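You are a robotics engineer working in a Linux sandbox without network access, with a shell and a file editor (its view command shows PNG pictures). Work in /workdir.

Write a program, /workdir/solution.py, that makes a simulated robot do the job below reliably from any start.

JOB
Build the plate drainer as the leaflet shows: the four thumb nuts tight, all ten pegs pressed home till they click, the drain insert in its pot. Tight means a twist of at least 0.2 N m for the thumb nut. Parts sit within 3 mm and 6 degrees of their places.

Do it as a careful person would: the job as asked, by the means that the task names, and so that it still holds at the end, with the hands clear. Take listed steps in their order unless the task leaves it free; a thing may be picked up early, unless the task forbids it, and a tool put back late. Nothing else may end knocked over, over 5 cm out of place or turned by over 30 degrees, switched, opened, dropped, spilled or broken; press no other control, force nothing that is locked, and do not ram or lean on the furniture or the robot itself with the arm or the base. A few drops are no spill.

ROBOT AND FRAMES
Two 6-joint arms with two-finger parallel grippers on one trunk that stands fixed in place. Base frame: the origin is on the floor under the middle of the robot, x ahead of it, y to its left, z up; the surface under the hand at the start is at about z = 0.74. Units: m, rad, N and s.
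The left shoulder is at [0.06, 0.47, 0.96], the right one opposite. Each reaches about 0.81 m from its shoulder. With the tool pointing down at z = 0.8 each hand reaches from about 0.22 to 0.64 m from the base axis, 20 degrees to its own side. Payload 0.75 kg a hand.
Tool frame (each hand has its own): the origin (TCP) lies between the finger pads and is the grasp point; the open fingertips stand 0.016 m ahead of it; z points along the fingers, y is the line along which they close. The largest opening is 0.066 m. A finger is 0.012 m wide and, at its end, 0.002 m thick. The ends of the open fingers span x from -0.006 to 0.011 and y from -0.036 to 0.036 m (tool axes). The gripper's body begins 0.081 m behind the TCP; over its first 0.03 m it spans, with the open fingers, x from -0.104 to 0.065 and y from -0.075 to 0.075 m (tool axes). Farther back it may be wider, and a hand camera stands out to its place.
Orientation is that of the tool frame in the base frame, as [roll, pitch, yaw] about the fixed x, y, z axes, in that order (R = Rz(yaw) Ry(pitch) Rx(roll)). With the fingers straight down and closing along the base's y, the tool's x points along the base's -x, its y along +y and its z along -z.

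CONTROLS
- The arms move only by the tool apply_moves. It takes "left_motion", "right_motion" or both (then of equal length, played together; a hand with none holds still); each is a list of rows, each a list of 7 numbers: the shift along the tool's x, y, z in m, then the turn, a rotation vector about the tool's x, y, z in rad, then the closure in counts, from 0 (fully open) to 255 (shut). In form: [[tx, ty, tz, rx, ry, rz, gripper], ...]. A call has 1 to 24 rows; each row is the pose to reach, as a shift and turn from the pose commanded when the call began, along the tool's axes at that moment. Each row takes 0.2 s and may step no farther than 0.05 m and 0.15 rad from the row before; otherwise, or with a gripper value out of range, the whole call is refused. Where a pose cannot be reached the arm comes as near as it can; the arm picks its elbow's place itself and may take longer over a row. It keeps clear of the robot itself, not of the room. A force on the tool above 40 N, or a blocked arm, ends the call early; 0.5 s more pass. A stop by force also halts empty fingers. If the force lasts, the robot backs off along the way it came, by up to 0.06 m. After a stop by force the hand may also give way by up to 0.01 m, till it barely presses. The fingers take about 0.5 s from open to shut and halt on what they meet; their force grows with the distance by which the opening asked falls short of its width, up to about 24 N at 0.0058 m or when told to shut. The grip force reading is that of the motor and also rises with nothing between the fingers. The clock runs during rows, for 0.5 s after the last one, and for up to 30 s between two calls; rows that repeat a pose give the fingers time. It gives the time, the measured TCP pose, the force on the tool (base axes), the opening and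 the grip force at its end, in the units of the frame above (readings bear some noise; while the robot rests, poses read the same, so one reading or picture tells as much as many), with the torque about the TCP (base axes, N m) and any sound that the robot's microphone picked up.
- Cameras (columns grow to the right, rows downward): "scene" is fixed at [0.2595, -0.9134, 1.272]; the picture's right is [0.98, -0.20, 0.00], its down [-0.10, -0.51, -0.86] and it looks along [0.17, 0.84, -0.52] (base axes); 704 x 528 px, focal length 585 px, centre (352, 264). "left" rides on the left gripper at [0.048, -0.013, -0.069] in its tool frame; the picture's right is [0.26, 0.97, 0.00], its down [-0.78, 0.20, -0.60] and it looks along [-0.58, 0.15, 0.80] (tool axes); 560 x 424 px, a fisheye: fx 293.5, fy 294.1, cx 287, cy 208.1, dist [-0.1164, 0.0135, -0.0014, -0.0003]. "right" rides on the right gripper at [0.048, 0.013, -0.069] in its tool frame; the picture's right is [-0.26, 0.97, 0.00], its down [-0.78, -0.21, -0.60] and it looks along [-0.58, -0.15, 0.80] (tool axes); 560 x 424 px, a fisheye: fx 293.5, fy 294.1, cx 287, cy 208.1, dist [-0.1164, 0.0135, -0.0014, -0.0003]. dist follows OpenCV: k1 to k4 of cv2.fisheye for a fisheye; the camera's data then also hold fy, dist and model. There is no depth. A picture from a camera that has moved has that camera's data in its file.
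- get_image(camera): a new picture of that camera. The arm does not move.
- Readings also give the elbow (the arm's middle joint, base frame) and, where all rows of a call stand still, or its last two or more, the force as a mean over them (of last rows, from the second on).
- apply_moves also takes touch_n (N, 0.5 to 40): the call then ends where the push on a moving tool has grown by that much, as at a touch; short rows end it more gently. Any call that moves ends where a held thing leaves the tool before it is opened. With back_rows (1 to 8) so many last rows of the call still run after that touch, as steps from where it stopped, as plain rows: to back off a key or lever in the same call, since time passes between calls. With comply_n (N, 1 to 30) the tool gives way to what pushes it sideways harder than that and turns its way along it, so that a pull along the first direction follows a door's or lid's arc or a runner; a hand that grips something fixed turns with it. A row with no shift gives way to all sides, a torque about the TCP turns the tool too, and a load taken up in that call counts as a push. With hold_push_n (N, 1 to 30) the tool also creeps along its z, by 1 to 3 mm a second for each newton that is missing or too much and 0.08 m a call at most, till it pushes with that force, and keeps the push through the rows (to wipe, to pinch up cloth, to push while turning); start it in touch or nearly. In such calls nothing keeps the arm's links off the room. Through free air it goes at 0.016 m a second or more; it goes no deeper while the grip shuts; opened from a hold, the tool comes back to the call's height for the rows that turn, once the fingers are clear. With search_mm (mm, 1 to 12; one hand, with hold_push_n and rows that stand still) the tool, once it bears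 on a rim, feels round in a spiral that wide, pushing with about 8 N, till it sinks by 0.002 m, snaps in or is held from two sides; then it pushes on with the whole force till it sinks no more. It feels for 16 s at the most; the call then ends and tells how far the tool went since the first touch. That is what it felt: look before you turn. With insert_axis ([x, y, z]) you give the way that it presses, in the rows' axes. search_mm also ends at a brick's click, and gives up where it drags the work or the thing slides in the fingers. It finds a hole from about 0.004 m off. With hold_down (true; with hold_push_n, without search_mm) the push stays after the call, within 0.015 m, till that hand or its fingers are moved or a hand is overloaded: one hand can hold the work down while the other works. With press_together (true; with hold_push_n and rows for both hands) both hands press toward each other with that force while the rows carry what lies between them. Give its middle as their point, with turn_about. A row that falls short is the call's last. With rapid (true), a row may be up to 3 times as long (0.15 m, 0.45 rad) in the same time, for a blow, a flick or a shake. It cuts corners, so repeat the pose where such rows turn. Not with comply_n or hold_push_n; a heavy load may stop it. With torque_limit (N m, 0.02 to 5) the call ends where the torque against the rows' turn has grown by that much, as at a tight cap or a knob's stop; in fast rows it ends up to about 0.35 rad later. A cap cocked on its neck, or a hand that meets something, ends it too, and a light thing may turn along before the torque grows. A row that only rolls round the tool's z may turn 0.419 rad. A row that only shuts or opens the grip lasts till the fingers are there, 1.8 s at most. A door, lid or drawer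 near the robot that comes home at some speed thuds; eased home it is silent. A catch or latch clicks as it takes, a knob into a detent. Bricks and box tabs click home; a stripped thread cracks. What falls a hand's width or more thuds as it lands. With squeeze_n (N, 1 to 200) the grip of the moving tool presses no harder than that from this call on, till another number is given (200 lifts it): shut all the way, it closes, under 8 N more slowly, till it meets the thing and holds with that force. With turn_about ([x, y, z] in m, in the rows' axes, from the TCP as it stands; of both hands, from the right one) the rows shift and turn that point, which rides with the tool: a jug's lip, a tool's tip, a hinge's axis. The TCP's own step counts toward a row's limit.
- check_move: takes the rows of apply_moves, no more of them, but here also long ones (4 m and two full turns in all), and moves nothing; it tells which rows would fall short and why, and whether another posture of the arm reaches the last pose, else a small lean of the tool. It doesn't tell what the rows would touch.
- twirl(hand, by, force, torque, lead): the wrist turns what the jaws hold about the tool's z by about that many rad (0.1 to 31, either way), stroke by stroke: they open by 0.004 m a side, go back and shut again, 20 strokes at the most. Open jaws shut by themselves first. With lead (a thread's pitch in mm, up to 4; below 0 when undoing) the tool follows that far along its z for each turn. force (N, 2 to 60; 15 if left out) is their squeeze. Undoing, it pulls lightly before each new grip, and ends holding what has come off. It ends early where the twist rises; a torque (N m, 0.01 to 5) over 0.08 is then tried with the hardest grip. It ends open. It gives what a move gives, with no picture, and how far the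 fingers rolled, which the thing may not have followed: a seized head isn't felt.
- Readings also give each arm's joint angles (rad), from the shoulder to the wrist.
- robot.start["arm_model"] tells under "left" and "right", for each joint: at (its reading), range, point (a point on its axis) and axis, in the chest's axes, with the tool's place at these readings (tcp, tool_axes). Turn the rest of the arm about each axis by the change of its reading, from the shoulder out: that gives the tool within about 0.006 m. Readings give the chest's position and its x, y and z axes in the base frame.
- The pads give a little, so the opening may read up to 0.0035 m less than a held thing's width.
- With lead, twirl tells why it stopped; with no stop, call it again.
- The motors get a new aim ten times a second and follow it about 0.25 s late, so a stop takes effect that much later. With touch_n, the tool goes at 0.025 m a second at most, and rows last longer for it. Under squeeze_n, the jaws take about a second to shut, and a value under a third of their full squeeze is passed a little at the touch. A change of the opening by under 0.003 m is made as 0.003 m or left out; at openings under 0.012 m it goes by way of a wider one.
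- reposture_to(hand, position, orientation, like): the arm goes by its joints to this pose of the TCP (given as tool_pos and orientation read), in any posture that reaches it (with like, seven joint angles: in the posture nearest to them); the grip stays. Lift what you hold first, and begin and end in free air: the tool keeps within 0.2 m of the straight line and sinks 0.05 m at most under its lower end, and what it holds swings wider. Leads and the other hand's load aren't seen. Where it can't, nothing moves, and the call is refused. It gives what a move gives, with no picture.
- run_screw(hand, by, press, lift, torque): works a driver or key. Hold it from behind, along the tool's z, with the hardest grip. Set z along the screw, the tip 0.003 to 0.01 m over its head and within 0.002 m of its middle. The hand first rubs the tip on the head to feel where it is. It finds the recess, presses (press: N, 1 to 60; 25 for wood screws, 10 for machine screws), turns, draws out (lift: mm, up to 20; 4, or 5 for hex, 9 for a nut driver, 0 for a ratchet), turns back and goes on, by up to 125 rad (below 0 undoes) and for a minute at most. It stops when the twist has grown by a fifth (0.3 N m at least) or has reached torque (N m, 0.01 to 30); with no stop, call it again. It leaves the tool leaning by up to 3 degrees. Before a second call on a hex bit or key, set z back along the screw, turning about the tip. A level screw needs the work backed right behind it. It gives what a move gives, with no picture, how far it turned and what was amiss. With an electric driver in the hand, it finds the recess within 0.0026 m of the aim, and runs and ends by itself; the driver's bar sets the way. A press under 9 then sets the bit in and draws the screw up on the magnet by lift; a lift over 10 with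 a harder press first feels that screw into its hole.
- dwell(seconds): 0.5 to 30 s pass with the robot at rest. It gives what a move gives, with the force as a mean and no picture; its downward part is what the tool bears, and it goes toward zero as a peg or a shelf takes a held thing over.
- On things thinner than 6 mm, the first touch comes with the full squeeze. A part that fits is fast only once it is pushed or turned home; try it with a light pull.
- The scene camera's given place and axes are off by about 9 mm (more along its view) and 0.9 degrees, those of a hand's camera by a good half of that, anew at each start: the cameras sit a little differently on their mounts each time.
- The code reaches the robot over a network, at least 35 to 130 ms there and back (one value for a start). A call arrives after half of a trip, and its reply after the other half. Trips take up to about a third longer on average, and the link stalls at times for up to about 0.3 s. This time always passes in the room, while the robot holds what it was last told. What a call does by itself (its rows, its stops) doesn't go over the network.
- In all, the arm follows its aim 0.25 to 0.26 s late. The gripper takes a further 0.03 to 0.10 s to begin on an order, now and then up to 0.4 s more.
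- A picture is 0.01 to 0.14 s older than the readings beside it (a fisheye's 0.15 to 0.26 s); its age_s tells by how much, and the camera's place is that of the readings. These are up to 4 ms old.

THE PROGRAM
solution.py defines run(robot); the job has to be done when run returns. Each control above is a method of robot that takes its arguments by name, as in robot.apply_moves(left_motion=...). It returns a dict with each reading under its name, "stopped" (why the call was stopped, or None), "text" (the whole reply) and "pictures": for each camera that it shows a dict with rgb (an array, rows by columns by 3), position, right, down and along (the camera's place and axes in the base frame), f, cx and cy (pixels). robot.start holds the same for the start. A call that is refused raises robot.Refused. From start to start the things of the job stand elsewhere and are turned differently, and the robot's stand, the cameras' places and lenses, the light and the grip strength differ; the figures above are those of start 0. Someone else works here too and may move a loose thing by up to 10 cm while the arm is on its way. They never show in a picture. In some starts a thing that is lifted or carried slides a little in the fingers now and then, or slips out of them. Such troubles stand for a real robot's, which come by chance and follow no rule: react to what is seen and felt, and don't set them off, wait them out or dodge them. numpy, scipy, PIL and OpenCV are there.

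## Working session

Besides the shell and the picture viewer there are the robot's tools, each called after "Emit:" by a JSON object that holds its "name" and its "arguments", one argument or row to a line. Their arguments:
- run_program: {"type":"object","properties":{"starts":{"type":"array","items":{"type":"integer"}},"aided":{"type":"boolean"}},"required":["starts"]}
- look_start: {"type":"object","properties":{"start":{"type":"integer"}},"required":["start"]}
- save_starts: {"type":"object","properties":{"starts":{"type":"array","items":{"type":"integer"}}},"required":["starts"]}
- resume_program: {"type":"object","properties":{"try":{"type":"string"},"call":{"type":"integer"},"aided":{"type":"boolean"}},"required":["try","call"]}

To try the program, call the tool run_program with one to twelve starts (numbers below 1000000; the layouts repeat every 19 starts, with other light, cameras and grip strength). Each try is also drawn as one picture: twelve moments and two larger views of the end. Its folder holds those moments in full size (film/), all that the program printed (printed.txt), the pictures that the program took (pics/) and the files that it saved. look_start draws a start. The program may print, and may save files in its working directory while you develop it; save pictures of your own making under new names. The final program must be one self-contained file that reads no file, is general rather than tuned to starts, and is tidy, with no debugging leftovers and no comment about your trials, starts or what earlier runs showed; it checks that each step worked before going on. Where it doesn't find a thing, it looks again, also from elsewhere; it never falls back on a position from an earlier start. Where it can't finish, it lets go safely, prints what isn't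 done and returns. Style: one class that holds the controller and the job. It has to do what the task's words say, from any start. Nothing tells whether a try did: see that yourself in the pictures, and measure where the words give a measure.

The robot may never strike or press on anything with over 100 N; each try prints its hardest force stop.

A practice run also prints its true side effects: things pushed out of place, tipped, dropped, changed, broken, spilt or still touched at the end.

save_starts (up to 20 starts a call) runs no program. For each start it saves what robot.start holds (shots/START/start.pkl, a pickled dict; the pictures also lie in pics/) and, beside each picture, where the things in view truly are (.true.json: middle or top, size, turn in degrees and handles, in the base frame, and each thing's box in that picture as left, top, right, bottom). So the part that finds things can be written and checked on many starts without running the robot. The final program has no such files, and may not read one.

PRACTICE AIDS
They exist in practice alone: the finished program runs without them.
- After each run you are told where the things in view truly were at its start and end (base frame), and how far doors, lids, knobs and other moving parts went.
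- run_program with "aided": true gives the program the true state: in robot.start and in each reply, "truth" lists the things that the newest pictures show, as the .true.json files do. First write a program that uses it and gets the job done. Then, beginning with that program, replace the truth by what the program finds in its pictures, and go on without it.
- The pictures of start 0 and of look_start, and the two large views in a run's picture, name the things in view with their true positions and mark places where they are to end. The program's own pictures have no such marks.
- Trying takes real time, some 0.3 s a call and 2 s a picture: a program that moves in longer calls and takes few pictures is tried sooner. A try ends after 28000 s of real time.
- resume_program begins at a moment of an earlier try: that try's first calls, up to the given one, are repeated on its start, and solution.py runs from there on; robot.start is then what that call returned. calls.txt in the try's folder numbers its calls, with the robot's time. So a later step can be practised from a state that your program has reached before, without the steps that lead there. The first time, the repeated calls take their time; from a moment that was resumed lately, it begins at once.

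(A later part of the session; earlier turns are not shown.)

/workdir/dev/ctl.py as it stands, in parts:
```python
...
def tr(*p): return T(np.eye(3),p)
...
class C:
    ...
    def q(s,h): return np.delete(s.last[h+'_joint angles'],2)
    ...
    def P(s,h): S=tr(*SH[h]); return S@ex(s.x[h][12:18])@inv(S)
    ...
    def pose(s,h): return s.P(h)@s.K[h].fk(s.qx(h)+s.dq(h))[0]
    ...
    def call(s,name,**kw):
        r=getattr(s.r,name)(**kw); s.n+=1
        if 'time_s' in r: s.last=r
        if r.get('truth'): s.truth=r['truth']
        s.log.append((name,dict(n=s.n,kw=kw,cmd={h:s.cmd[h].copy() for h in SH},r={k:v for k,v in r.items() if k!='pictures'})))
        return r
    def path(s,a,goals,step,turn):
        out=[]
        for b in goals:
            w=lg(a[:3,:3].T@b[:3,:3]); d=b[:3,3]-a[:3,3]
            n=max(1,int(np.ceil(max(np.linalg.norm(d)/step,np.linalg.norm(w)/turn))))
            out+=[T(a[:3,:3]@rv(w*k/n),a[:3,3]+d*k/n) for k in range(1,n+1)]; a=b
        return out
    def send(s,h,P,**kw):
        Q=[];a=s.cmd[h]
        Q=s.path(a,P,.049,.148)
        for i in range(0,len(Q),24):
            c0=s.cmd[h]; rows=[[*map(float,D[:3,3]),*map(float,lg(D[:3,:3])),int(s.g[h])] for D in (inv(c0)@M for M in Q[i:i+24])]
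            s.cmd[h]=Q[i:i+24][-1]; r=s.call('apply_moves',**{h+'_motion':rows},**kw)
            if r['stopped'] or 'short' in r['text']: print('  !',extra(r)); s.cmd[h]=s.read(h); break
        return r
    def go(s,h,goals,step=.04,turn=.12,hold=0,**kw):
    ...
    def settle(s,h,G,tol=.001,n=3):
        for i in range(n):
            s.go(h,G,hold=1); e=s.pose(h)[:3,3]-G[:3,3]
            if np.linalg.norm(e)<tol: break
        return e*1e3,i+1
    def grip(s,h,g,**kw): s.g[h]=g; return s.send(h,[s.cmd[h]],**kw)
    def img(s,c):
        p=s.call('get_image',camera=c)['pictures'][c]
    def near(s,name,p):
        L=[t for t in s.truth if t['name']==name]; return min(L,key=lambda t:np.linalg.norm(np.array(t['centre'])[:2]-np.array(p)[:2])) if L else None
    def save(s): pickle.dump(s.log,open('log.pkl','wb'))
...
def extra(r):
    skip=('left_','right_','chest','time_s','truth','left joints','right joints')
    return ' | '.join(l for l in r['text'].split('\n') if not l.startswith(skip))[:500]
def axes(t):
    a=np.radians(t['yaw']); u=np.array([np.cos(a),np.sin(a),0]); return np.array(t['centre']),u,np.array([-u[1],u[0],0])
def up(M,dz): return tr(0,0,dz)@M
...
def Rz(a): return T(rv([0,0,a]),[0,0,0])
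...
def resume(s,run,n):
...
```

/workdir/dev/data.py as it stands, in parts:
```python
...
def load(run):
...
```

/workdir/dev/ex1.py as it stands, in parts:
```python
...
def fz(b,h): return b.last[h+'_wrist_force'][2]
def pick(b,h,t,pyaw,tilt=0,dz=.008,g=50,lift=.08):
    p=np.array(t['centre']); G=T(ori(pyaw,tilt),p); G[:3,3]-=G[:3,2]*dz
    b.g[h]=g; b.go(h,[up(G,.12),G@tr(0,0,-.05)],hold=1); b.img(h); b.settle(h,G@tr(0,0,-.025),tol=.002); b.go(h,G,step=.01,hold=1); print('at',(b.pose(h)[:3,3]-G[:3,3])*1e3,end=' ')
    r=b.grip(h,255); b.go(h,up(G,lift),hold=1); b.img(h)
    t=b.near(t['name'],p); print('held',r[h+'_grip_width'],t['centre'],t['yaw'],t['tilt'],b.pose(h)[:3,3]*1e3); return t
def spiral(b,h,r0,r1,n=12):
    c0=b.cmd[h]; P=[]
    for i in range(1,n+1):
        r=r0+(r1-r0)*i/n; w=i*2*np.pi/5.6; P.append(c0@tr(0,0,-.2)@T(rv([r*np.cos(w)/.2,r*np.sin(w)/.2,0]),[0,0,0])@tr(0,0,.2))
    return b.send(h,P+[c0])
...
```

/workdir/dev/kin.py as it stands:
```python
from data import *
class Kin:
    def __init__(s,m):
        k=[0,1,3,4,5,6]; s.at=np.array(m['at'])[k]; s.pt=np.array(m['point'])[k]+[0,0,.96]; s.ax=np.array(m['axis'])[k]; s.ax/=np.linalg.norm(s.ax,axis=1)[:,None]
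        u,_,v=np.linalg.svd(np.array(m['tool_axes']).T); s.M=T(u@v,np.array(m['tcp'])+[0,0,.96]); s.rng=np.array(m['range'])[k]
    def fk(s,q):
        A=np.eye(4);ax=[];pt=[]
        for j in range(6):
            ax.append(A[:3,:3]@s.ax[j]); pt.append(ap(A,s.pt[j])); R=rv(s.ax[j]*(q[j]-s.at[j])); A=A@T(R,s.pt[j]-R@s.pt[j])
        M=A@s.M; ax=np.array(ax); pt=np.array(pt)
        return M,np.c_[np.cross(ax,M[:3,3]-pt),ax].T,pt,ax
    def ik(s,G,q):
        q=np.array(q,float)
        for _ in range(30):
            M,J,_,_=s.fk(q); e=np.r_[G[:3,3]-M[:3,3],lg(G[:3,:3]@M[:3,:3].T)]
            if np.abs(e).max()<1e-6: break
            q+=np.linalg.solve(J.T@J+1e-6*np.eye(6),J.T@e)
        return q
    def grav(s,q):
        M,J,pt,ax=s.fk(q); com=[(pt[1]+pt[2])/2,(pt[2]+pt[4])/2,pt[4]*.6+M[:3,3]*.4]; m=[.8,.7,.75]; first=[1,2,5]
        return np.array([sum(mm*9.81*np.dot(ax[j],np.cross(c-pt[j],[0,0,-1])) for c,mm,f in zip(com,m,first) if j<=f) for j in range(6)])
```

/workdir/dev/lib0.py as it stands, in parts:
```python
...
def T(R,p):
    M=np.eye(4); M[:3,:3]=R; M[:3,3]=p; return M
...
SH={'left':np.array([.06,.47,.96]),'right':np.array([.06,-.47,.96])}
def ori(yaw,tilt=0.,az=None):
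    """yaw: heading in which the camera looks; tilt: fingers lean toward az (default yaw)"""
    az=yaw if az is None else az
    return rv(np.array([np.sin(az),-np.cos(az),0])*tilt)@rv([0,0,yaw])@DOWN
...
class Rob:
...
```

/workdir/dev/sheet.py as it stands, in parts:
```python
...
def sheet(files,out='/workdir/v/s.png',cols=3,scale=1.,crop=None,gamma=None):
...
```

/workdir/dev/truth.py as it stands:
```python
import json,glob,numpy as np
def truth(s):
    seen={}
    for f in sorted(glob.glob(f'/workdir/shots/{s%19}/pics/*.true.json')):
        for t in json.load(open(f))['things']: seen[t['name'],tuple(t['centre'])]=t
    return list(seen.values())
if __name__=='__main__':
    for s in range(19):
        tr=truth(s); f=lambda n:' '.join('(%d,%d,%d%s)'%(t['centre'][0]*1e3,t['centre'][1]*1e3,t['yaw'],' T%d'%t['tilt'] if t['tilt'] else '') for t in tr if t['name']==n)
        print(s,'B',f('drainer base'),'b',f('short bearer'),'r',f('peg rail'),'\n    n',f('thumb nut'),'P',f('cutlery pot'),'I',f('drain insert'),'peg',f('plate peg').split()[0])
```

View /workdir/v/s.png

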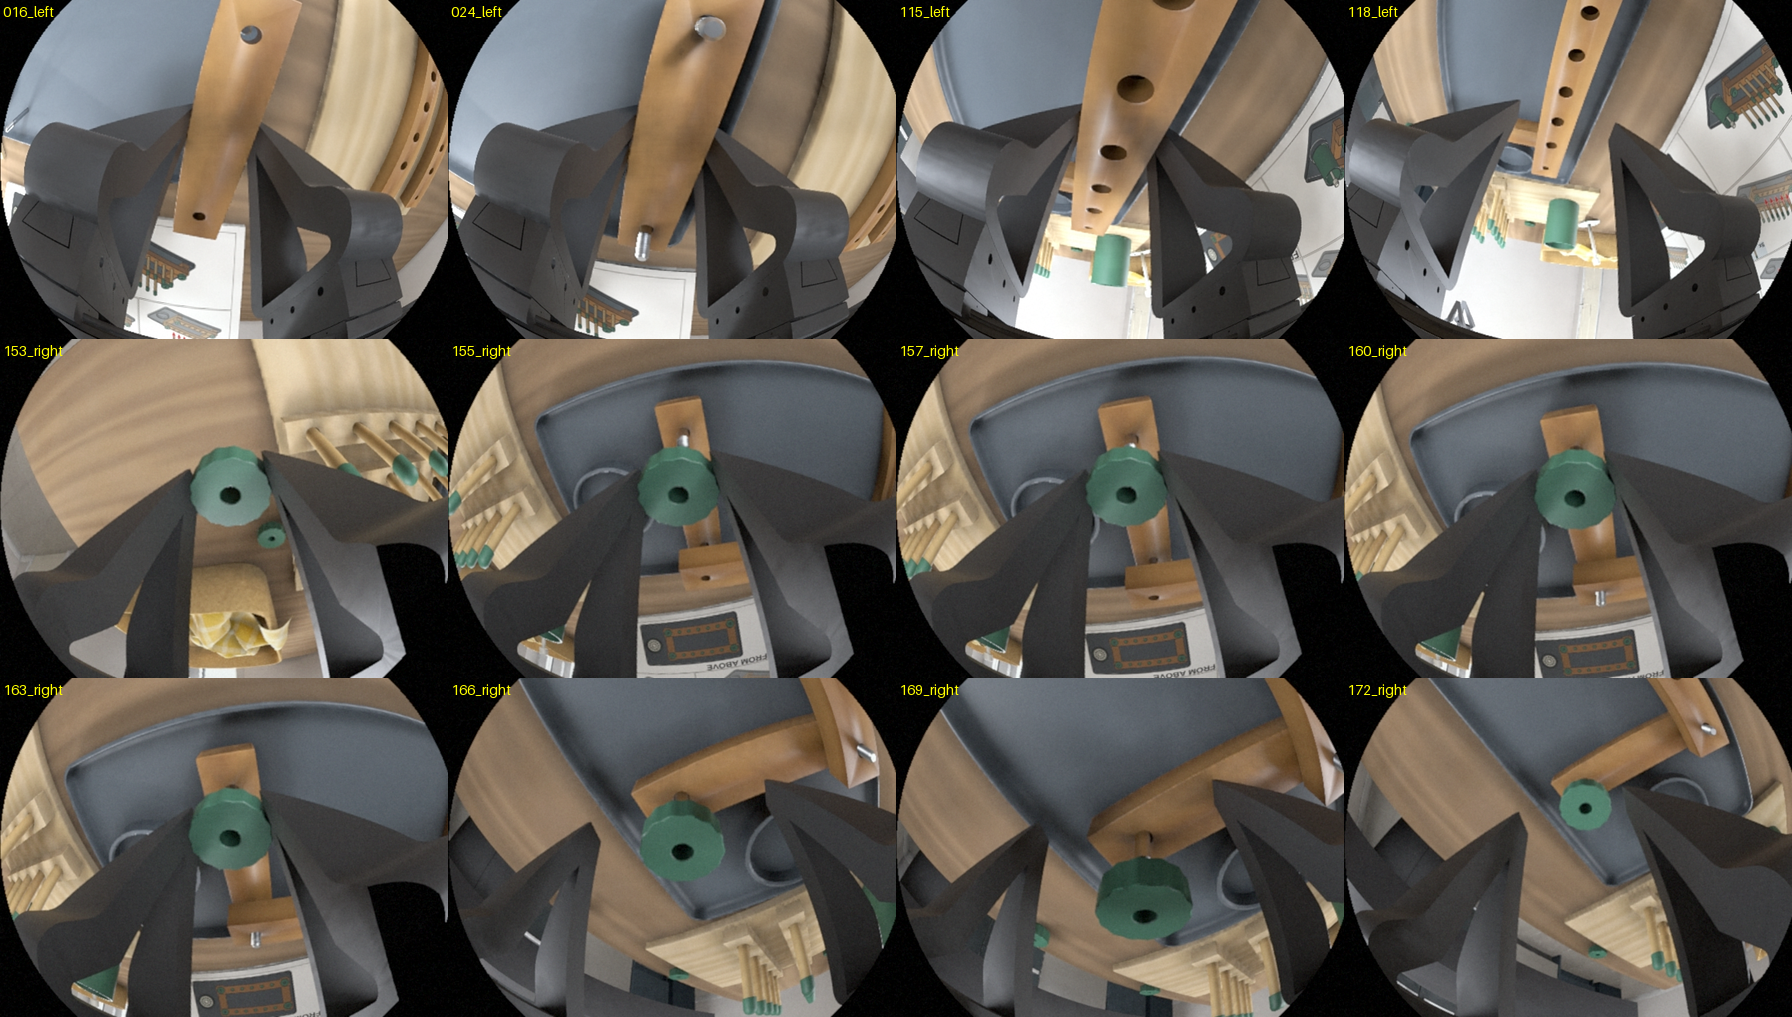

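```bash
cd /workdir; cat > dev/rl.py <<'E'
import pickle,sys,numpy as np
from ctl import extra
run,h=sys.argv[1:3]; a,b=(int(x) for x in sys.argv[3:5])
for name,e in pickle.load(open(f'/workdir/runs/{run}/log.pkl','rb'))[1:]:
    r=e['r']
    if a<=e['n']<=b:
        if 'time_s' in r: print(e['n'],r['time_s'],len(e['kw'].get(h+'_motion',[])),np.round(np.array(r[h+'_tool_pos'])*1e3,1),np.round((r[h+'_tool_pos']-e['cmd'][h][:3,3])*1e3,1),r[h+'_orientation'],r[h+'_wrist_force'],r[h+'_ft_torque'],r[h+'_grip_width'],r[h+'_grasp_force'],extra(r))
        elif len(sys.argv)>5: print(e['n'],[(t['centre'],t['yaw'],t['tilt']) for t in r['truth'] if sys.argv[5] in t['name']][:2])
E
cd dev; python3 rl.py 013_start13 left 13 23 bearer; python3 rl.py 012_start13 left 13 21 bearer;  python3 rl.py 014_start13 right 135 140 nut
```

```text
13 [([0.473, 0.129, 0.81], 176.0, 1), ([0.386, 0.434, 0.753], -151.0, 24)]
14 18.0 7 [474.5 128.8 805.4] [0.7 1.5 0.8] [3.128, -0.014, 3.084] [0.4, 1.6, 9.2] [0.24, 0.28, -0.03] 0.0248 24.8 
15 21.1 13 [475.5 126.5 804.9] [ 1.7 -0.8  0.3] [3.14, -0.005, 3.086] [6.5, -4.6, 8.8] [0.01, 0.23, 0.01] 0.025 24.9 
16 24.4 13 [475.1 131.2 802.4] [ 1.3  3.9 -2.2] [3.136, -0.014, 3.089] [1.6, 2.2, 4.3] [0.05, 0.12, 0.0] 0.025 24.9 
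17 25.4 2 [474.4 131.3 797.7] [ 0.6  4.  -2.9] [3.131, -0.014, 3.089] [2.6, -0.1, 4.7] [0.1, 0.24, -0.04] 0.025 24.9 
18 27.7 9 [477.2 131.9 761.5] [ 1.4  2.9 -1.6] [3.131, 0.0, 3.089] [5.2, -0.8, 6.7] [0.22, 0.29, 0.0] 0.0234 25.2 
19 [([0.472, 0.129, 0.765], 176.0, 1), ([0.386, 0.434, 0.753], -151.0, 24)]
20 29.2 1 [476.2 129.  762.3] [ 0.4 -0.  -0.8] [3.135, 0.001, 3.085] [0.8, -1.1, 0.2] [-0.01, 0.0, -0.02] 0.0418 0.0 
21 30.7 5 [475.1 128.3 849.7] [ -5.3   5.1 -31. ] [3.131, -0.002, 3.082] [1.9, -1.6, -5.4] [-0.12, -0.2, 0.01] 0.0425 0.0 
22 [([0.47, 0.131, 0.754], 176.0, 0), ([0.386, 0.434, 0.753], -151.0, 24)]
23 34.0 12 [384.5 433.7 815.8] [-0.8 -1.   0.6] [3.138, -0.011, -2.616] [1.0, -0.6, 4.1] [0.0, 0.28, 0.01] 0.0535 0.1 
13 [([0.472, 0.128, 0.81], 176.0, 1), ([0.386, 0.434, 0.753], -151.0, 24)]
14 18.2 7 [474.4 131.4 801.3] [-0.3  2.2 -2.7] [3.117, -0.014, 3.088] [2.8, -1.2, 2.5] [0.21, 0.19, -0.04] 0.0248 24.8 
15 19.2 2 [474.  131.4 797.1] [-0.7  2.2 -2.9] [3.117, -0.016, 3.088] [1.5, 0.4, 3.5] [0.14, 0.25, 0.01] 0.0248 24.9 
16 21.5 9 [477.1 131.8 761.6] [ 0.8  2.4 -2.2] [3.129, -0.005, 3.086] [5.9, -2.4, 8.5] [0.4, 0.28, 0.02] 0.0236 25.2 
17 [([0.472, 0.129, 0.765], 176.0, 1), ([0.386, 0.434, 0.753], -151.0, 24)]
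18 23.4 1 [475.7 128.9 762.3] [-0.6 -0.5 -1.5] [3.133, -0.004, 3.08] [0.5, -3.1, -1.3] [-0.01, 0.0, -0.03] 0.0419 0.1 
19 25.0 5 [475.3 127.5 859.4] [ -5.6   4.4 -32.5] [3.133, -0.009, 3.077] [0.2, 0.3, -4.8] [-0.19, -0.19, 0.02] 0.0425 0.1 
20 [([0.47, 0.131, 0.754], 177.0, 0), ([0.386, 0.434, 0.753], -151.0, 24)]
21 28.0 12 [386.3 434.2 816.8] [ 0.5 -0.2  0.7] [3.14, -0.007, -2.623] [1.3, -0.6, 3.8] [0.01, 0.24, 0.04] 0.0535 0.1 
135 [([0.407, -0.08, 0.793], -134.0, 0), ([0.266, -0.293, 0.747], 28.0, 0)]
136 256.8 0 [402.6 -78.3 798.7] [ -8.2  -2.5 -11.5] [-3.117, 0.021, 1.309] [-4.5, -4.6, 0.0] [0.05, -0.08, 0.02] 0.0659 0.1 fingers rolled: 7.173 | strokes: 7
137 [([0.402, -0.081, 0.792], 174.0, 0), ([0.266, -0.293, 0.747], 28.0, 0)]
138 350.7 0 [405.7 -77.  779. ] [ -5.1  -1.2 -31.2] [-3.1, -0.002, 1.185] [2.0, 4.6, 3.4] [-0.05, -0.1, -0.02] 0.0657 0.0 fingers rolled: 0.803 | strokes: 4
139 [([0.404, -0.087, 0.792], 136.0, 0), ([0.266, -0.293, 0.747], 28.0, 0)]
140 351.9 3 [408.2 -75.2 848.4] [ -2.9  -6.4 -21.1] [-3.107, -0.019, 1.18] [-2.1, -2.2, -3.9] [0.13, -0.16, 0.0] 0.0378 0.0 
```

```bash
cd /workdir; cat > solution.py <<'E'
import sys; sys.path.insert(0,'/workdir/dev')
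from ex1 import *
def run(robot):
    b=C(robot,13); b.resume('013_start13',17); h='left'; b.dir[h]=np.array([1,1,1,1,-1,1.])
    A=b.pose(h)
    for k in range(1,10):
        r=b.go(h,up(A,-.004*k),hold=1); b.img(h); t=b.near('short bearer',A[:3,3]); B=b.near('drainer base',A[:3,3])
        print(k,(b.pose(h)[:3,3])*1e3,r['left_wrist_force'],r['left_grip_width'],t['centre'],t['tilt'],B['centre'],B['tilt'])
    for k in range(1,8):
        r=b.send(h,[up(b.cmd[h],-.004)]*2); b.img(h); t=b.near('short bearer',A[:3,3])
        print(k,(b.pose(h)[:3,3])*1e3,r['left_wrist_force'],r['left_grip_width'],t['centre'],t['tilt'])
    b.save()
E
```

```text
(no output)
```

Emit:
{"name": "resume_program", "arguments": {
  "try": "013_start13",
  "call": 17,
  "aided": true
}}

```text
start 13: the program ran to its end; ended at 42 s after 32 calls; force stops 1, the hardest at 42 N; side effects: drainer base is still touched; drainer bearer0 is still touched; picture: runs/015_start13/film.png
truly, at the start (base frame, m): drainer base middle [0.463, -0.013, 0.764], turned -94.0 degrees; short bearer middle [0.306, 0.195, 0.758], turned 68.0 degrees; peg rail middle [0.425, 0.297, 0.759], turned 4.0 degrees; short bearer middle [0.386, 0.434, 0.753], turned -151.0 degrees; peg rail middle [0.42, 0.362, 0.759], turned 4.0 degrees; cutlery pot middle [0.54, -0.271, 0.79], turned 106.0 degrees; drain insert middle [0.618, -0.358, 0.794], turned -56.0 degrees; thumb nut middle [0.355, -0.434, 0.747], turned -122.0 degrees; thumb nut middle [0.266, -0.293, 0.747], turned 28.0 degrees; thumb nut middle [0.271, -0.118, 0.747], turned 19.0 degrees; thumb nut middle [0.474, -0.425, 0.747], turned 155.0 degrees; plate peg middle [0.375, -0.229, 0.792], turned -90.0 degrees; plate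 peg middle [0.375, -0.267, 0.792], turned -90.0 degrees; plate peg middle [0.375, -0.305, 0.792], turned -90.0 degrees; plate peg middle [0.375, -0.343, 0.792], turned -90.0 degrees; plate peg middle [0.375, -0.381, 0.792], turned -90.0 degrees
truly, at the end (base frame, m): drainer base middle [0.463, -0.013, 0.764], turned -94.0 degrees; short bearer middle [0.472, 0.128, 0.755], turned 176.0 degrees; peg rail middle [0.425, 0.297, 0.759], turned 4.0 degrees; short bearer middle [0.386, 0.434, 0.753], turned -151.0 degrees; peg rail middle [0.42, 0.362, 0.759], turned 4.0 degrees; cutlery pot middle [0.54, -0.271, 0.79], turned 106.0 degrees; drain insert middle [0.618, -0.358, 0.794], turned -56.0 degrees; thumb nut middle [0.355, -0.434, 0.747], turned -122.0 degrees; thumb nut middle [0.266, -0.293, 0.747], turned 28.0 degrees; thumb nut middle [0.271, -0.118, 0.747], turned 19.0 degrees; thumb nut middle [0.474, -0.425, 0.747], turned 155.0 degrees; plate peg middle [0.375, -0.229, 0.792], turned -90.0 degrees; plate peg middle [0.375, -0.267, 0.792], turned -90.0 degrees; plate peg middle [0.375, -0.305, 0.792], turned -90.0 degrees; plate peg middle [0.375, -0.343, 0.792], turned -90.0 degrees; plate peg middle [0.375, -0.381, 0.792], turned -90.0 degrees
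1 [472.56 127.3  794.73] [3.4, -2.0, 3.3] 0.025 [0.472, 0.128, 0.787] 0 [0.463, -0.013, 0.764] 0
2 [472.76 127.41 792.  ] [-8.4, 7.9, 0.9] 0.025 [0.472, 0.128, 0.784] 0 [0.463, -0.013, 0.764] 0
3 [474.14 127.19 787.7 ] [-8.7, 6.7, 3.1] 0.025 [0.473, 0.128, 0.78] 1 [0.463, -0.013, 0.764] 0
4 [472.75 127.48 782.5 ] [3.0, -1.5, 3.1] 0.025 [0.472, 0.128, 0.775] 0 [0.463, -0.013, 0.764] 0
5 [473.74 127.28 778.48] [-12.1, 11.2, 1.8] 0.025 [0.473, 0.128, 0.771] 0 [0.463, -0.013, 0.764] 0
6 [472.85 127.78 775.38] [-4.4, 5.8, 2.3] 0.025 [0.472, 0.129, 0.767] 0 [0.463, -0.013, 0.764] 0
7 [472.24 128.67 770.75] [-6.4, 6.9, 3.8] 0.025 [0.471, 0.129, 0.763] 1 [0.463, -0.013, 0.764] 0
8 [471.84 128.67 767.14] [-5.7, 6.4, 3.0] 0.025 [0.471, 0.129, 0.76] 1 [0.463, -0.013, 0.764] 0
9 [471.94 127.67 762.95] [-1.9, 2.0, 5.4] 0.025 [0.471, 0.128, 0.755] 1 [0.463, -0.013, 0.764] 0
1 [472.14 127.66 762.85] [-2.9, 2.6, 12.1] 0.025 [0.471, 0.128, 0.755] 0
2 [472.34 127.56 762.85] [-5.4, 5.8, 16.1] 0.025 [0.471, 0.128, 0.755] 0
3 [472.84 127.67 762.76] [-7.3, 8.0, 20.7] 0.025 [0.472, 0.128, 0.755] 0
4 [473.34 127.67 762.76] [-9.8, 9.4, 25.6] 0.025 [0.472, 0.128, 0.755] 0
5 [473.44 127.46 762.57] [-11.2, 10.7, 32.5] 0.025 [0.472, 0.128, 0.755] 0
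6 [473.54 127.36 762.57] [-14.8, 13.8, 35.3] 0.025 [0.472, 0.128, 0.755] 0
  ! stops so far: 1, the hardest at 42 N | stopped in row 1 (left hand): the force on the tool passed its limit at 42 N (the readings are from after the stop); the commanded pose is now the measured one
7 [473.03 127.36 762.67] [-1.6, 2.2, 3.8] 0.0248 [0.472, 0.128, 0.755] 0
```

```bash
cd /workdir; cat >> dev/ex1.py <<'E'
def roll(b,h,a,dz=0,step=.41,**kw):
    n=int(np.ceil(abs(a)/step)); rows=[[0,0,0,0,0,0,0]]*0
    rows=[[0,0,float(dz*k/n),0,0,float(a*k/n),int(b.g[h])] for k in range(1,n+1)]
    b.cmd[h]=b.cmd[h]@tr(0,0,dz)@Rz(a); r=b.call('apply_moves',**{h+'_motion':rows},**kw)
    if r['stopped'] or 'short' in r['text']: print('  !',extra(r))
    return r
def nut2(b,h,t,s,w):
    name='thumb nut'; t=pick(b,h,t,0,dz=.010,g=50,lift=.09); yaw=0
    cc,uu,vv=axes(b.near('drainer base',c)); goal=cc+s*uu+w*vv; G=T(ori(yaw),[goal[0],goal[1],.789+.007+.011+.03]); b.go(h,[up(b.pose(h),.05),up(G,.06),G],hold=1)
    sg=1 if h=='right' else -1; a=-2.85-sg*b.q(h)[5]; roll(b,h,a); G=G@Rz(a); b.img(h)
    b.go(h,up(G,-.02),hold=1); b.img(h); t=b.near(name,goal); cc,uu,vv=axes(b.near('drainer base',goal)); goal=cc+s*uu+w*vv
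    A=T(G[:3,:3],b.pose(h)[:3,3]-np.array(t['centre'])+[goal[0],goal[1],.789+.007]); e=lambda:(b.pose(h)[:3,3]-A[:3,3])*1e3
    def show(tag,r):
        b.img(h); t=b.near(name,goal); B=b.near('drainer base',goal); print(tag,b.n,r['time_s'],e(),'F',r[h+'_wrist_force'],'Tz',r[h+'_ft_torque'][2],'w',r[h+'_grip_width'],t['centre'],t['yaw'],t['tilt'],B['centre'][:2],B['yaw'],extra(r))
    r=b.go(h,[up(A,.004),up(A,-.004)],step=.004,hold=1); show('peck',r)
    for k in range(12):
        r=roll(b,h,5.6,.0007,torque_limit=.15); show('turn',r)
        if r['stopped']: print(r['text']); break
        b.grip(h,110); roll(b,h,-5.6); r=b.grip(h,255)
E
cat > solution.py <<'E'
import sys; sys.path.insert(0,'/workdir/dev')
from ex1 import *
def run(robot):
    b=C(robot,13); b.resume('014_start13',142)
    try: nut2(b,'right',f('thumb nut')[3],.068,.045)
    finally: b.save()
E
```

```text
(no output)
```

Emit:
{"name": "resume_program", "arguments": {
  "try": "014_start13",
  "call": 142,
  "aided": true
}}

```text
start 13: the program ran to its end; ended at 358 s after 31 calls; force stops 0; side effects: none; picture: runs/016_start13/film.png
truly, at the start (base frame, m): drainer base middle [0.463, -0.013, 0.764], turned -94.0 degrees; short bearer middle [0.306, 0.195, 0.758], turned 68.0 degrees; peg rail middle [0.425, 0.297, 0.759], turned 4.0 degrees; short bearer middle [0.386, 0.434, 0.753], turned -151.0 degrees; peg rail middle [0.42, 0.362, 0.759], turned 4.0 degrees; cutlery pot middle [0.54, -0.271, 0.79], turned 106.0 degrees; drain insert middle [0.618, -0.358, 0.794], turned -56.0 degrees; thumb nut middle [0.355, -0.434, 0.747], turned -122.0 degrees; thumb nut middle [0.266, -0.293, 0.747], turned 28.0 degrees; thumb nut middle [0.271, -0.118, 0.747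], turned 19.0 degrees; thumb nut middle [0.474, -0.425, 0.747], turned 155.0 degrees; plate peg middle [0.375, -0.229, 0.792], turned -90.0 degrees; plate peg middle [0.375, -0.267, 0.792], turned -90.0 degrees; plate peg middle [0.375, -0.305, 0.792], turned -90.0 degrees; plate peg middle [0.375, -0.343, 0.792], turned -90.0 degrees; plate peg middle [0.375, -0.381, 0.792], turned -90.0 degrees
truly, at the end (base frame, m): drainer base middle [0.445, -0.021, 0.764], turned -99.0 degrees; short bearer middle [0.466, 0.12, 0.754], turned 172.0 degrees; peg rail middle [0.496, 0.01, 0.771], turned -98.0 degrees; short bearer middle [0.436, -0.086, 0.754], turned -8.0 degrees; peg rail middle [0.337, 0.029, 0.749], turned -96.0 degrees; cutlery pot middle [0.541, -0.274, 0.79], turned 106.0 degrees; drain insert middle [0.619, -0.359, 0.794], turned -55.0 degrees; thumb nut middle [0.391, -0.079, 0.792], turned -28.0 degrees; thumb nut middle [0.266, -0.293, 0.747], turned 28.0 degrees; thumb nut middle [0.271, -0.118, 0.747], turned 19.0 degrees; thumb nut middle [0.48, -0.093, 0.79], turned 122.0 degrees; plate peg middle [0.376, -0.232, 0.792], turned -92.0 degrees; plate peg middle [0.376, -0.27, 0.792], turned -90.0 degrees; plate peg middle [0.376, -0.308, 0.792], turned -90.0 degrees; plate peg middle [0.377, -0.349, 0.793], turned -92.0 degrees; plate peg middle [0.376, -0.384, 0.792], turned -90.0 degrees
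at [ 1.57 -0.69  6.93] held 0.0257 [0.472, -0.425, 0.828] 154.0 1 [ 473.76 -425.18  844.71]
peck 156 329.3 [-0.56  0.37 -2.8 ] F [-0.6, -0.8, 8.7] Tz 0.04 w 0.0239 [0.499, -0.086, 0.793] -24.0 0 [0.459, -0.017] -94.0 
turn 158 332.7 [ 0.13 -0.33 -3.89] F [7.6, 5.8, 12.8] Tz 0.04 w 0.0241 [0.499, -0.086, 0.792] 16.0 0 [0.459, -0.017] -94.0 
turn 163 341.6 [ -3.18  -3.96 -15.9 ] F [-12.1, -11.7, -0.4] Tz 0.04 w 0.0241 [0.497, -0.087, 0.791] 61.0 0 [0.458, -0.018] -95.0 
turn 168 350.4 [ -3.98  -3.06 -16.8 ] F [-1.9, -1.3, 4.5] Tz 0.02 w 0.0241 [0.495, -0.089, 0.79] 106.0 0 [0.457, -0.019] -95.0 
  ! stopped in row 3 (right hand): the held thing left the tool; the commanded pose is now the measured one
turn 173 357.5 [  2.53  -6.43 -15.67] F [0.1, 0.4, -0.1] Tz 0.0 w 0.0 [0.48, -0.093, 0.79] 122.0 0 [0.445, -0.021] -99.0 stopped in row 3 (right hand): the held thing left the tool; the commanded pose is now the measured one
time_s: 357.5
left_tool_pos: [0.3501, 0.3021, 0.968]
left_orientation: [-3.138, 0.029, 2.656]
left_wrist_force: [0.1, 0.1, -0.4]
left_ft_torque: [-0.01, -0.02, 0.03]
left_grip_width: 0.0427
left_grasp_force: 0.1
left_joint angles: [0.524, -0.049, 0.0, 1.943, 0.002, 1.22, 0.037]
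left_elbow: [0.099, 0.4481, 1.263]
right_tool_pos: [0.5006, -0.0941, 0.7988]
right_orientation: [3.127, 0.012, -0.448]
right_wrist_force: [0.1, 0.4, -0.1]
right_ft_torque: [0.04, -0.04, 0.0]
right_grip_width: 0.0
right_grasp_force: 18.8
right_joint angles: [0.705, 1.042, 0.0, 0.737, 0.003, 1.382, -1.99]
right_elbow: [0.28, -0.2829, 1.0599]
right joints allow a turn about the tool's z of: [5.061, -1.047]
chest position: [-0.0, -0.0001, 0.9599]
chest axes: [[1.0, 0.0, 0.0], [0.0, 1.0, 0.0], [0.0, 0.0, 1.0]]
stopped in row 3 (right hand): the held thing left the tool; the commanded pose is now the measured one
```

```bash
cd /workdir; cat >> dev/ex1.py <<'E'
def peg(b,h,t,k,w,tilt,yaw,dz=.030,off=(0,0)):
    name='plate peg'; p=np.array(t['centre']); G=T(ori(0,tilt),p+[0,0,dz]); b.g[h]=150
    b.go(h,[up(G,.1),up(G,.045)],hold=1); b.img(h); b.settle(h,up(G,.035),tol=.0015); b.go(h,G,step=.01,hold=1); print('at',(b.pose(h)[:3,3]-G[:3,3])*1e3)
    r=b.grip(h,255); b.img(h); r=b.go(h,up(G,.03),step=.006,hold=1); print('pull',r[h+'_grip_width'],r[h+'_wrist_force'],extra(r)); b.go(h,up(G,.12),hold=1); b.img(h); t=b.near(name,p); print('held',t['centre'],t['tilt'],b.pose(h)[:3,3]*1e3)
    R=min([t for t in b.truth if t['name']=='peg rail'] or RL,key=lambda t:t['centre'][0]*-np.sign(w)); cc,uu,vv=axes(R); goal=cc+uu*.032*k+[0,0,.009-.0017*k]
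    G=T(ori(yaw,tilt),goal+[0,0,.0425+dz+.02]); b.go(h,[up(G,.06),G],hold=1); b.img(h); t=b.near(name,goal)
    A=T(G[:3,:3],b.pose(h)[:3,3]-np.array(t['centre'])+goal+[*off,.0425]); e=lambda:(b.pose(h)[:3,3]-A[:3,3])*1e3
    def show(tag,r):
        b.img(h); t=b.near(name,goal); print(tag,b.n,e(),'F',r[h+'_wrist_force'],(np.array(t['centre'])-goal-[0,0,.0425])*1e3,t['tilt'],extra(r))
    show('over',b.go(h,up(A,.005),step=.005,hold=1)); show('peck',b.go(h,up(A,-.003),step=.004,hold=1))
    if e()[2]>-2: show('spiral',spiral(b,h,.002,.006))
    A[:2,3]=b.pose(h)[:2,3]; show('down',b.go(h,up(A,-.009),step=.004,hold=1))
    for i in range(6):
        r=b.send(h,[up(b.cmd[h],-.004)]*2); show('press',r)
        if 'lick' in r['text'] or fz(b,h)>33: print([(k,v) for k,v in r.items() if 'lick' in str(v) and k!='text']); break
    b.go(h,b.pose(h)); b.grip(h,150); b.go(h,up(b.pose(h),.05),hold=1); show('left',b.last)
RL=[{'centre':[.508,.024,.777],'yaw':-93},{'centre':[.418,.029,.777],'yaw':-93}]
E
cat > solution.py <<'E'
import sys; sys.path.insert(0,'/workdir/dev')
from ex1 import *
def run(robot):
    b=C(robot,13); b.resume('012_start13',139); P=f('plate peg'); b.truth=[]
    try:
        peg(b,'right',P[0],2,-1,0,.8)
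        peg(b,'right',P[1],0,-1,.5,.9,.032,(.001,.001))
        b.img('scene')
    finally: b.save()
E
sed -i "s/\[t for t in b.truth if t\['name'\]=='peg rail'\] or RL/RL/" dev/ex1.py
```

```text
(no output)
```

Emit:
{"name": "resume_program", "arguments": {
  "try": "012_start13",
  "call": 139,
  "aided": true
}}

```text
start 13: the program ran to its end; ended at 258 s after 71 calls; force stops 0; side effects: none; picture: runs/017_start13/film.png
truly, at the start (base frame, m): drainer base middle [0.463, -0.013, 0.764], turned -94.0 degrees; short bearer middle [0.306, 0.195, 0.758], turned 68.0 degrees; peg rail middle [0.425, 0.297, 0.759], turned 4.0 degrees; short bearer middle [0.386, 0.434, 0.753], turned -151.0 degrees; peg rail middle [0.42, 0.362, 0.759], turned 4.0 degrees; cutlery pot middle [0.54, -0.271, 0.79], turned 106.0 degrees; drain insert middle [0.618, -0.358, 0.794], turned -56.0 degrees; thumb nut middle [0.355, -0.434, 0.747], turned -122.0 degrees; thumb nut middle [0.266, -0.293, 0.747], turned 28.0 degrees; thumb nut middle [0.271, -0.118, 0.747], turned 19.0 degrees; thumb nut middle [0.474, -0.425, 0.747], turned 155.0 degrees; plate peg middle [0.375, -0.229, 0.792], turned -90.0 degrees; plate peg middle [0.375, -0.267, 0.792], turned -90.0 degrees; plate peg middle [0.375, -0.305, 0.792], turned -90.0 degrees; plate peg middle [0.375, -0.343, 0.792], turned -90.0 degrees; plate peg middle [0.375, -0.381, 0.792], turned -90.0 degrees
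truly, at the end (base frame, m): drainer base middle [0.461, -0.011, 0.764], turned -93.0 degrees; short bearer middle [0.469, 0.13, 0.754], turned 177.0 degrees; peg rail middle [0.507, 0.024, 0.777], turned -93.0 degrees; short bearer middle [0.46, -0.066, 0.759], turned -3.0 degrees; peg rail middle [0.418, 0.029, 0.777], turned -93.0 degrees; cutlery pot middle [0.54, -0.271, 0.79], turned 106.0 degrees; drain insert middle [0.618, -0.358, 0.794], turned -56.0 degrees; thumb nut middle [0.355, -0.434, 0.747], turned -122.0 degrees; thumb nut middle [0.266, -0.293, 0.747], turned 28.0 degrees; thumb nut middle [0.271, -0.118, 0.747], turned 19.0 degrees; thumb nut middle [0.474, -0.425, 0.747], turned 155.0 degrees; plate peg middle [0.468, -0.015, 0.752], turned -172.0 degrees; plate peg middle [0.501, 0.06, 0.752], turned -162.0 degrees; plate peg middle [0.375, -0.305, 0.792], turned -90.0 degrees; plate peg middle [0.375, -0.343, 0.792], turned -90.0 degrees; plate peg middle [0.375, -0.381, 0.792], turned -90.0 degrees
at [-0.15 -0.99 -1.96]
pull 0.0088 [-1.5, -1.5, -4.7] 
held [0.375, -0.228, 0.916] 0 [ 375.06 -228.69  943.62]
over 152 [ 0.91 -0.4   6.62] F [3.6, 3.3, 9.1] [ 1.35 -0.09  6.9 ] 2 
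peck 154 [2.87 2.01 4.04] F [7.5, 8.6, 12.6] [2.35 1.91 5.9 ] 5 
spiral 156 [-0.22 -0.92  0.43] F [-5.1, -6.7, 8.7] [ 0.35 -0.09  6.9 ] 2 
down 158 [ 1.05  1.19 -5.47] F [8.0, 8.9, 12.8] [1.35 0.91 5.9 ] 4 
press 160 [ 1.65  1.49 -6.57] F [4.2, 5.6, 12.7] [1.35 0.91 5.9 ] 5 
press 162 [ 2.53  2.29 -7.36] F [5.4, 5.6, 13.6] [2.35 1.91 5.9 ] 7 
press 164 [  2.32   2.29 -10.46] F [5.9, 6.5, 13.8] [2.35 1.91 5.9 ] 7 
press 166 [  2.11   2.08 -14.95] F [1.7, 3.3, 13.5] [2.35 1.91 5.9 ] 8 
press 168 [  2.79   2.58 -18.44] F [7.0, 7.0, 13.7] [3.35 3.91 5.9 ] 10 
press 170 [  3.08   2.98 -21.54] F [5.8, 6.2, 13.7] [4.35 4.91 5.9 ] 12 
left 174 [-0.95 -2.51 18.98] F [-2.4, -1.8, -5.4] [ 62.35  21.91 -73.1 ] 89 
at [ 0.   -0.64  0.47]
pull 0.0088 [-0.7, -1.1, -6.0] 
held [0.375, -0.267, 0.917] 1 [ 376.09 -266.97  946.12]
over 187 [ 0.33 -0.03  0.65] F [-4.3, -6.2, 1.1] [3.  1.  0.5] 1 
peck 189 [ 0.48  2.16 -0.85] F [4.2, 6.4, 9.0] [ 2.   3.  -0.5] 1 
spiral 191 [ 0.47 -0.34 -2.75] F [-0.8, -0.3, 7.2] [ 3.   2.  -0.5] 3 
down 193 [ 0.66  1.51 -2.84] F [2.0, 3.2, 10.1] [ 3.   3.  -0.5] 2 
press 195 [ 1.22  2.43 -2.93] F [3.2, 3.6, 11.5] [ 4.   4.  -0.5] 1 
press 197 [ 2.2   3.44 -3.13] F [2.5, 3.1, 14.2] [ 4.   4.  -0.5] 1 
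press 199 [ 2.48  4.15 -3.42] F [2.5, 4.5, 15.0] [ 5.   5.  -0.5] 2 
press 201 [ 3.64  5.05 -3.72] F [3.1, 4.0, 15.8] [ 5.   6.  -0.5] 3 
press 203 [ 4.52  6.07 -3.91] F [2.3, 2.5, 18.3] [ 6.   7.  -0.5] 4 
press 205 [ 5.39  7.18 -4.51] F [1.8, 3.0, 18.2] [ 7.   7.  -0.5] 6 
left 209 [ 3.94  4.68 40.47] F [-0.4, 0.6, -4.8] [ 50.  -44.  -76.5] 89
```

```bash
cd /workdir; python3 - <<'E'
import sys,glob; sys.path.insert(0,'dev')
from sheet import sheet
c=sorted(glob.glob('runs/017_start13/pics/*right.png')); print(len(c))
sheet([c[i] for i in (0,1,2,3,4,5,13,15,16,17,18,20)],cols=4,scale=.8,gamma=.8)
E
```

```text
30
```

View /workdir/v/s.png

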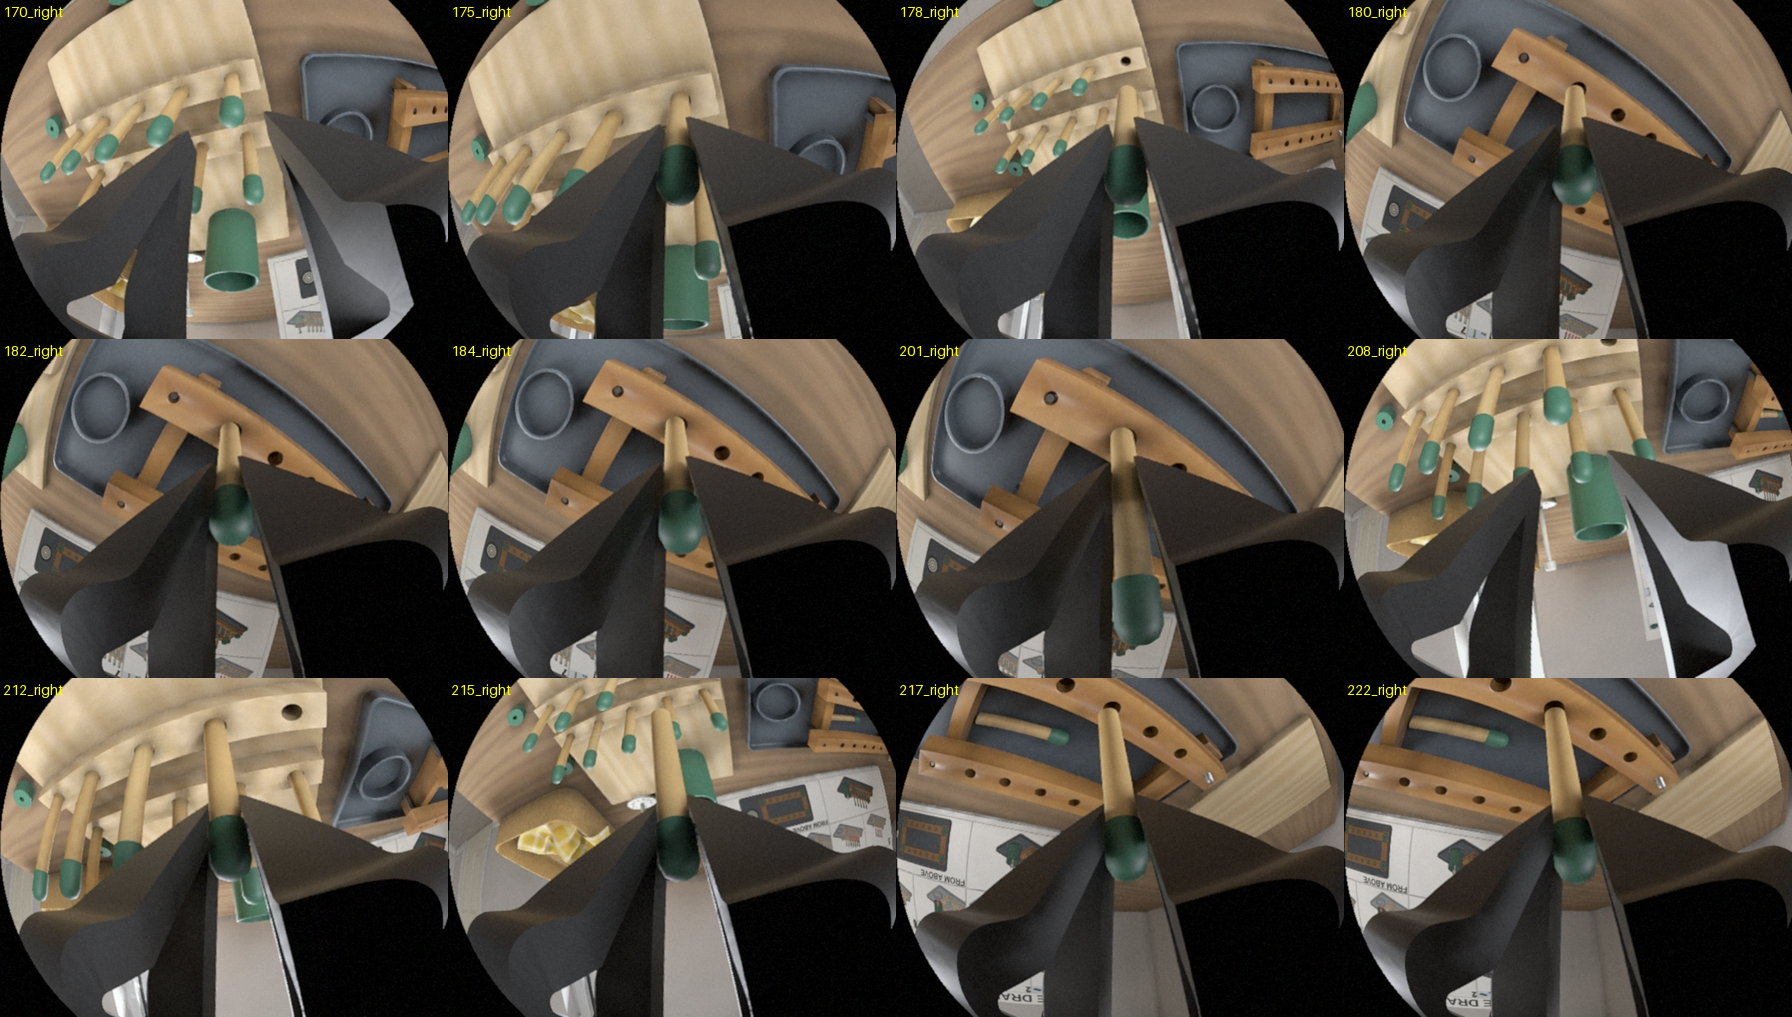

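```bash
cd /workdir
cat > solution.py <<'E'
import sys; sys.path.insert(0,'/workdir/dev')
from lib0 import *
S=[(.27,.15,1.03,0,0),(.40,.15,1.0,0,0),(.50,.15,.92,-20,15),(.42,.15,.90,-75,25),(.42,.19,.93,-140,10),(.42,.36,.97,-70,10),(.28,.40,1.03,0,0),(.42,.42,1.02,0,0),(.56,.40,1.0,0,10),(.56,.30,.98,60,0),(.47,.15,.93,80,-15),(.47,.17,.93,130,-28),(.36,.30,.93,20,0)]
def run(robot):
    b=Rob(robot)
    def P(h,s): m=1 if h=='left' else -1; return T(ori(np.radians(s[3])*m,np.radians(s[4])),[s[0],s[1]*m,s[2]])
    for h in ('right','left'):
        G=P(h,S[0]); b.call('reposture_to',hand=h,position=[float(x) for x in G[:3,3]],orientation=[float(x) for x in Rot.from_matrix(G[:3,:3]).as_euler('xyz')]); b.cmd[h]=G
    for s in S:
        r=b.go({h:P(h,s) for h in SH},turn=.145,hold=1)
        if 'short' in r['text'] or 'clear' in r['text']: print(s,r['text'][-200:])
        for h in SH: b.img(h)
    for g in (150,255):
        b.g={h:g for h in SH}; b.go({h:b.cmd[h] for h in SH},hold=1)
        for h in SH: b.img(h)
    b.save()
E
```

```text
(no output)
```

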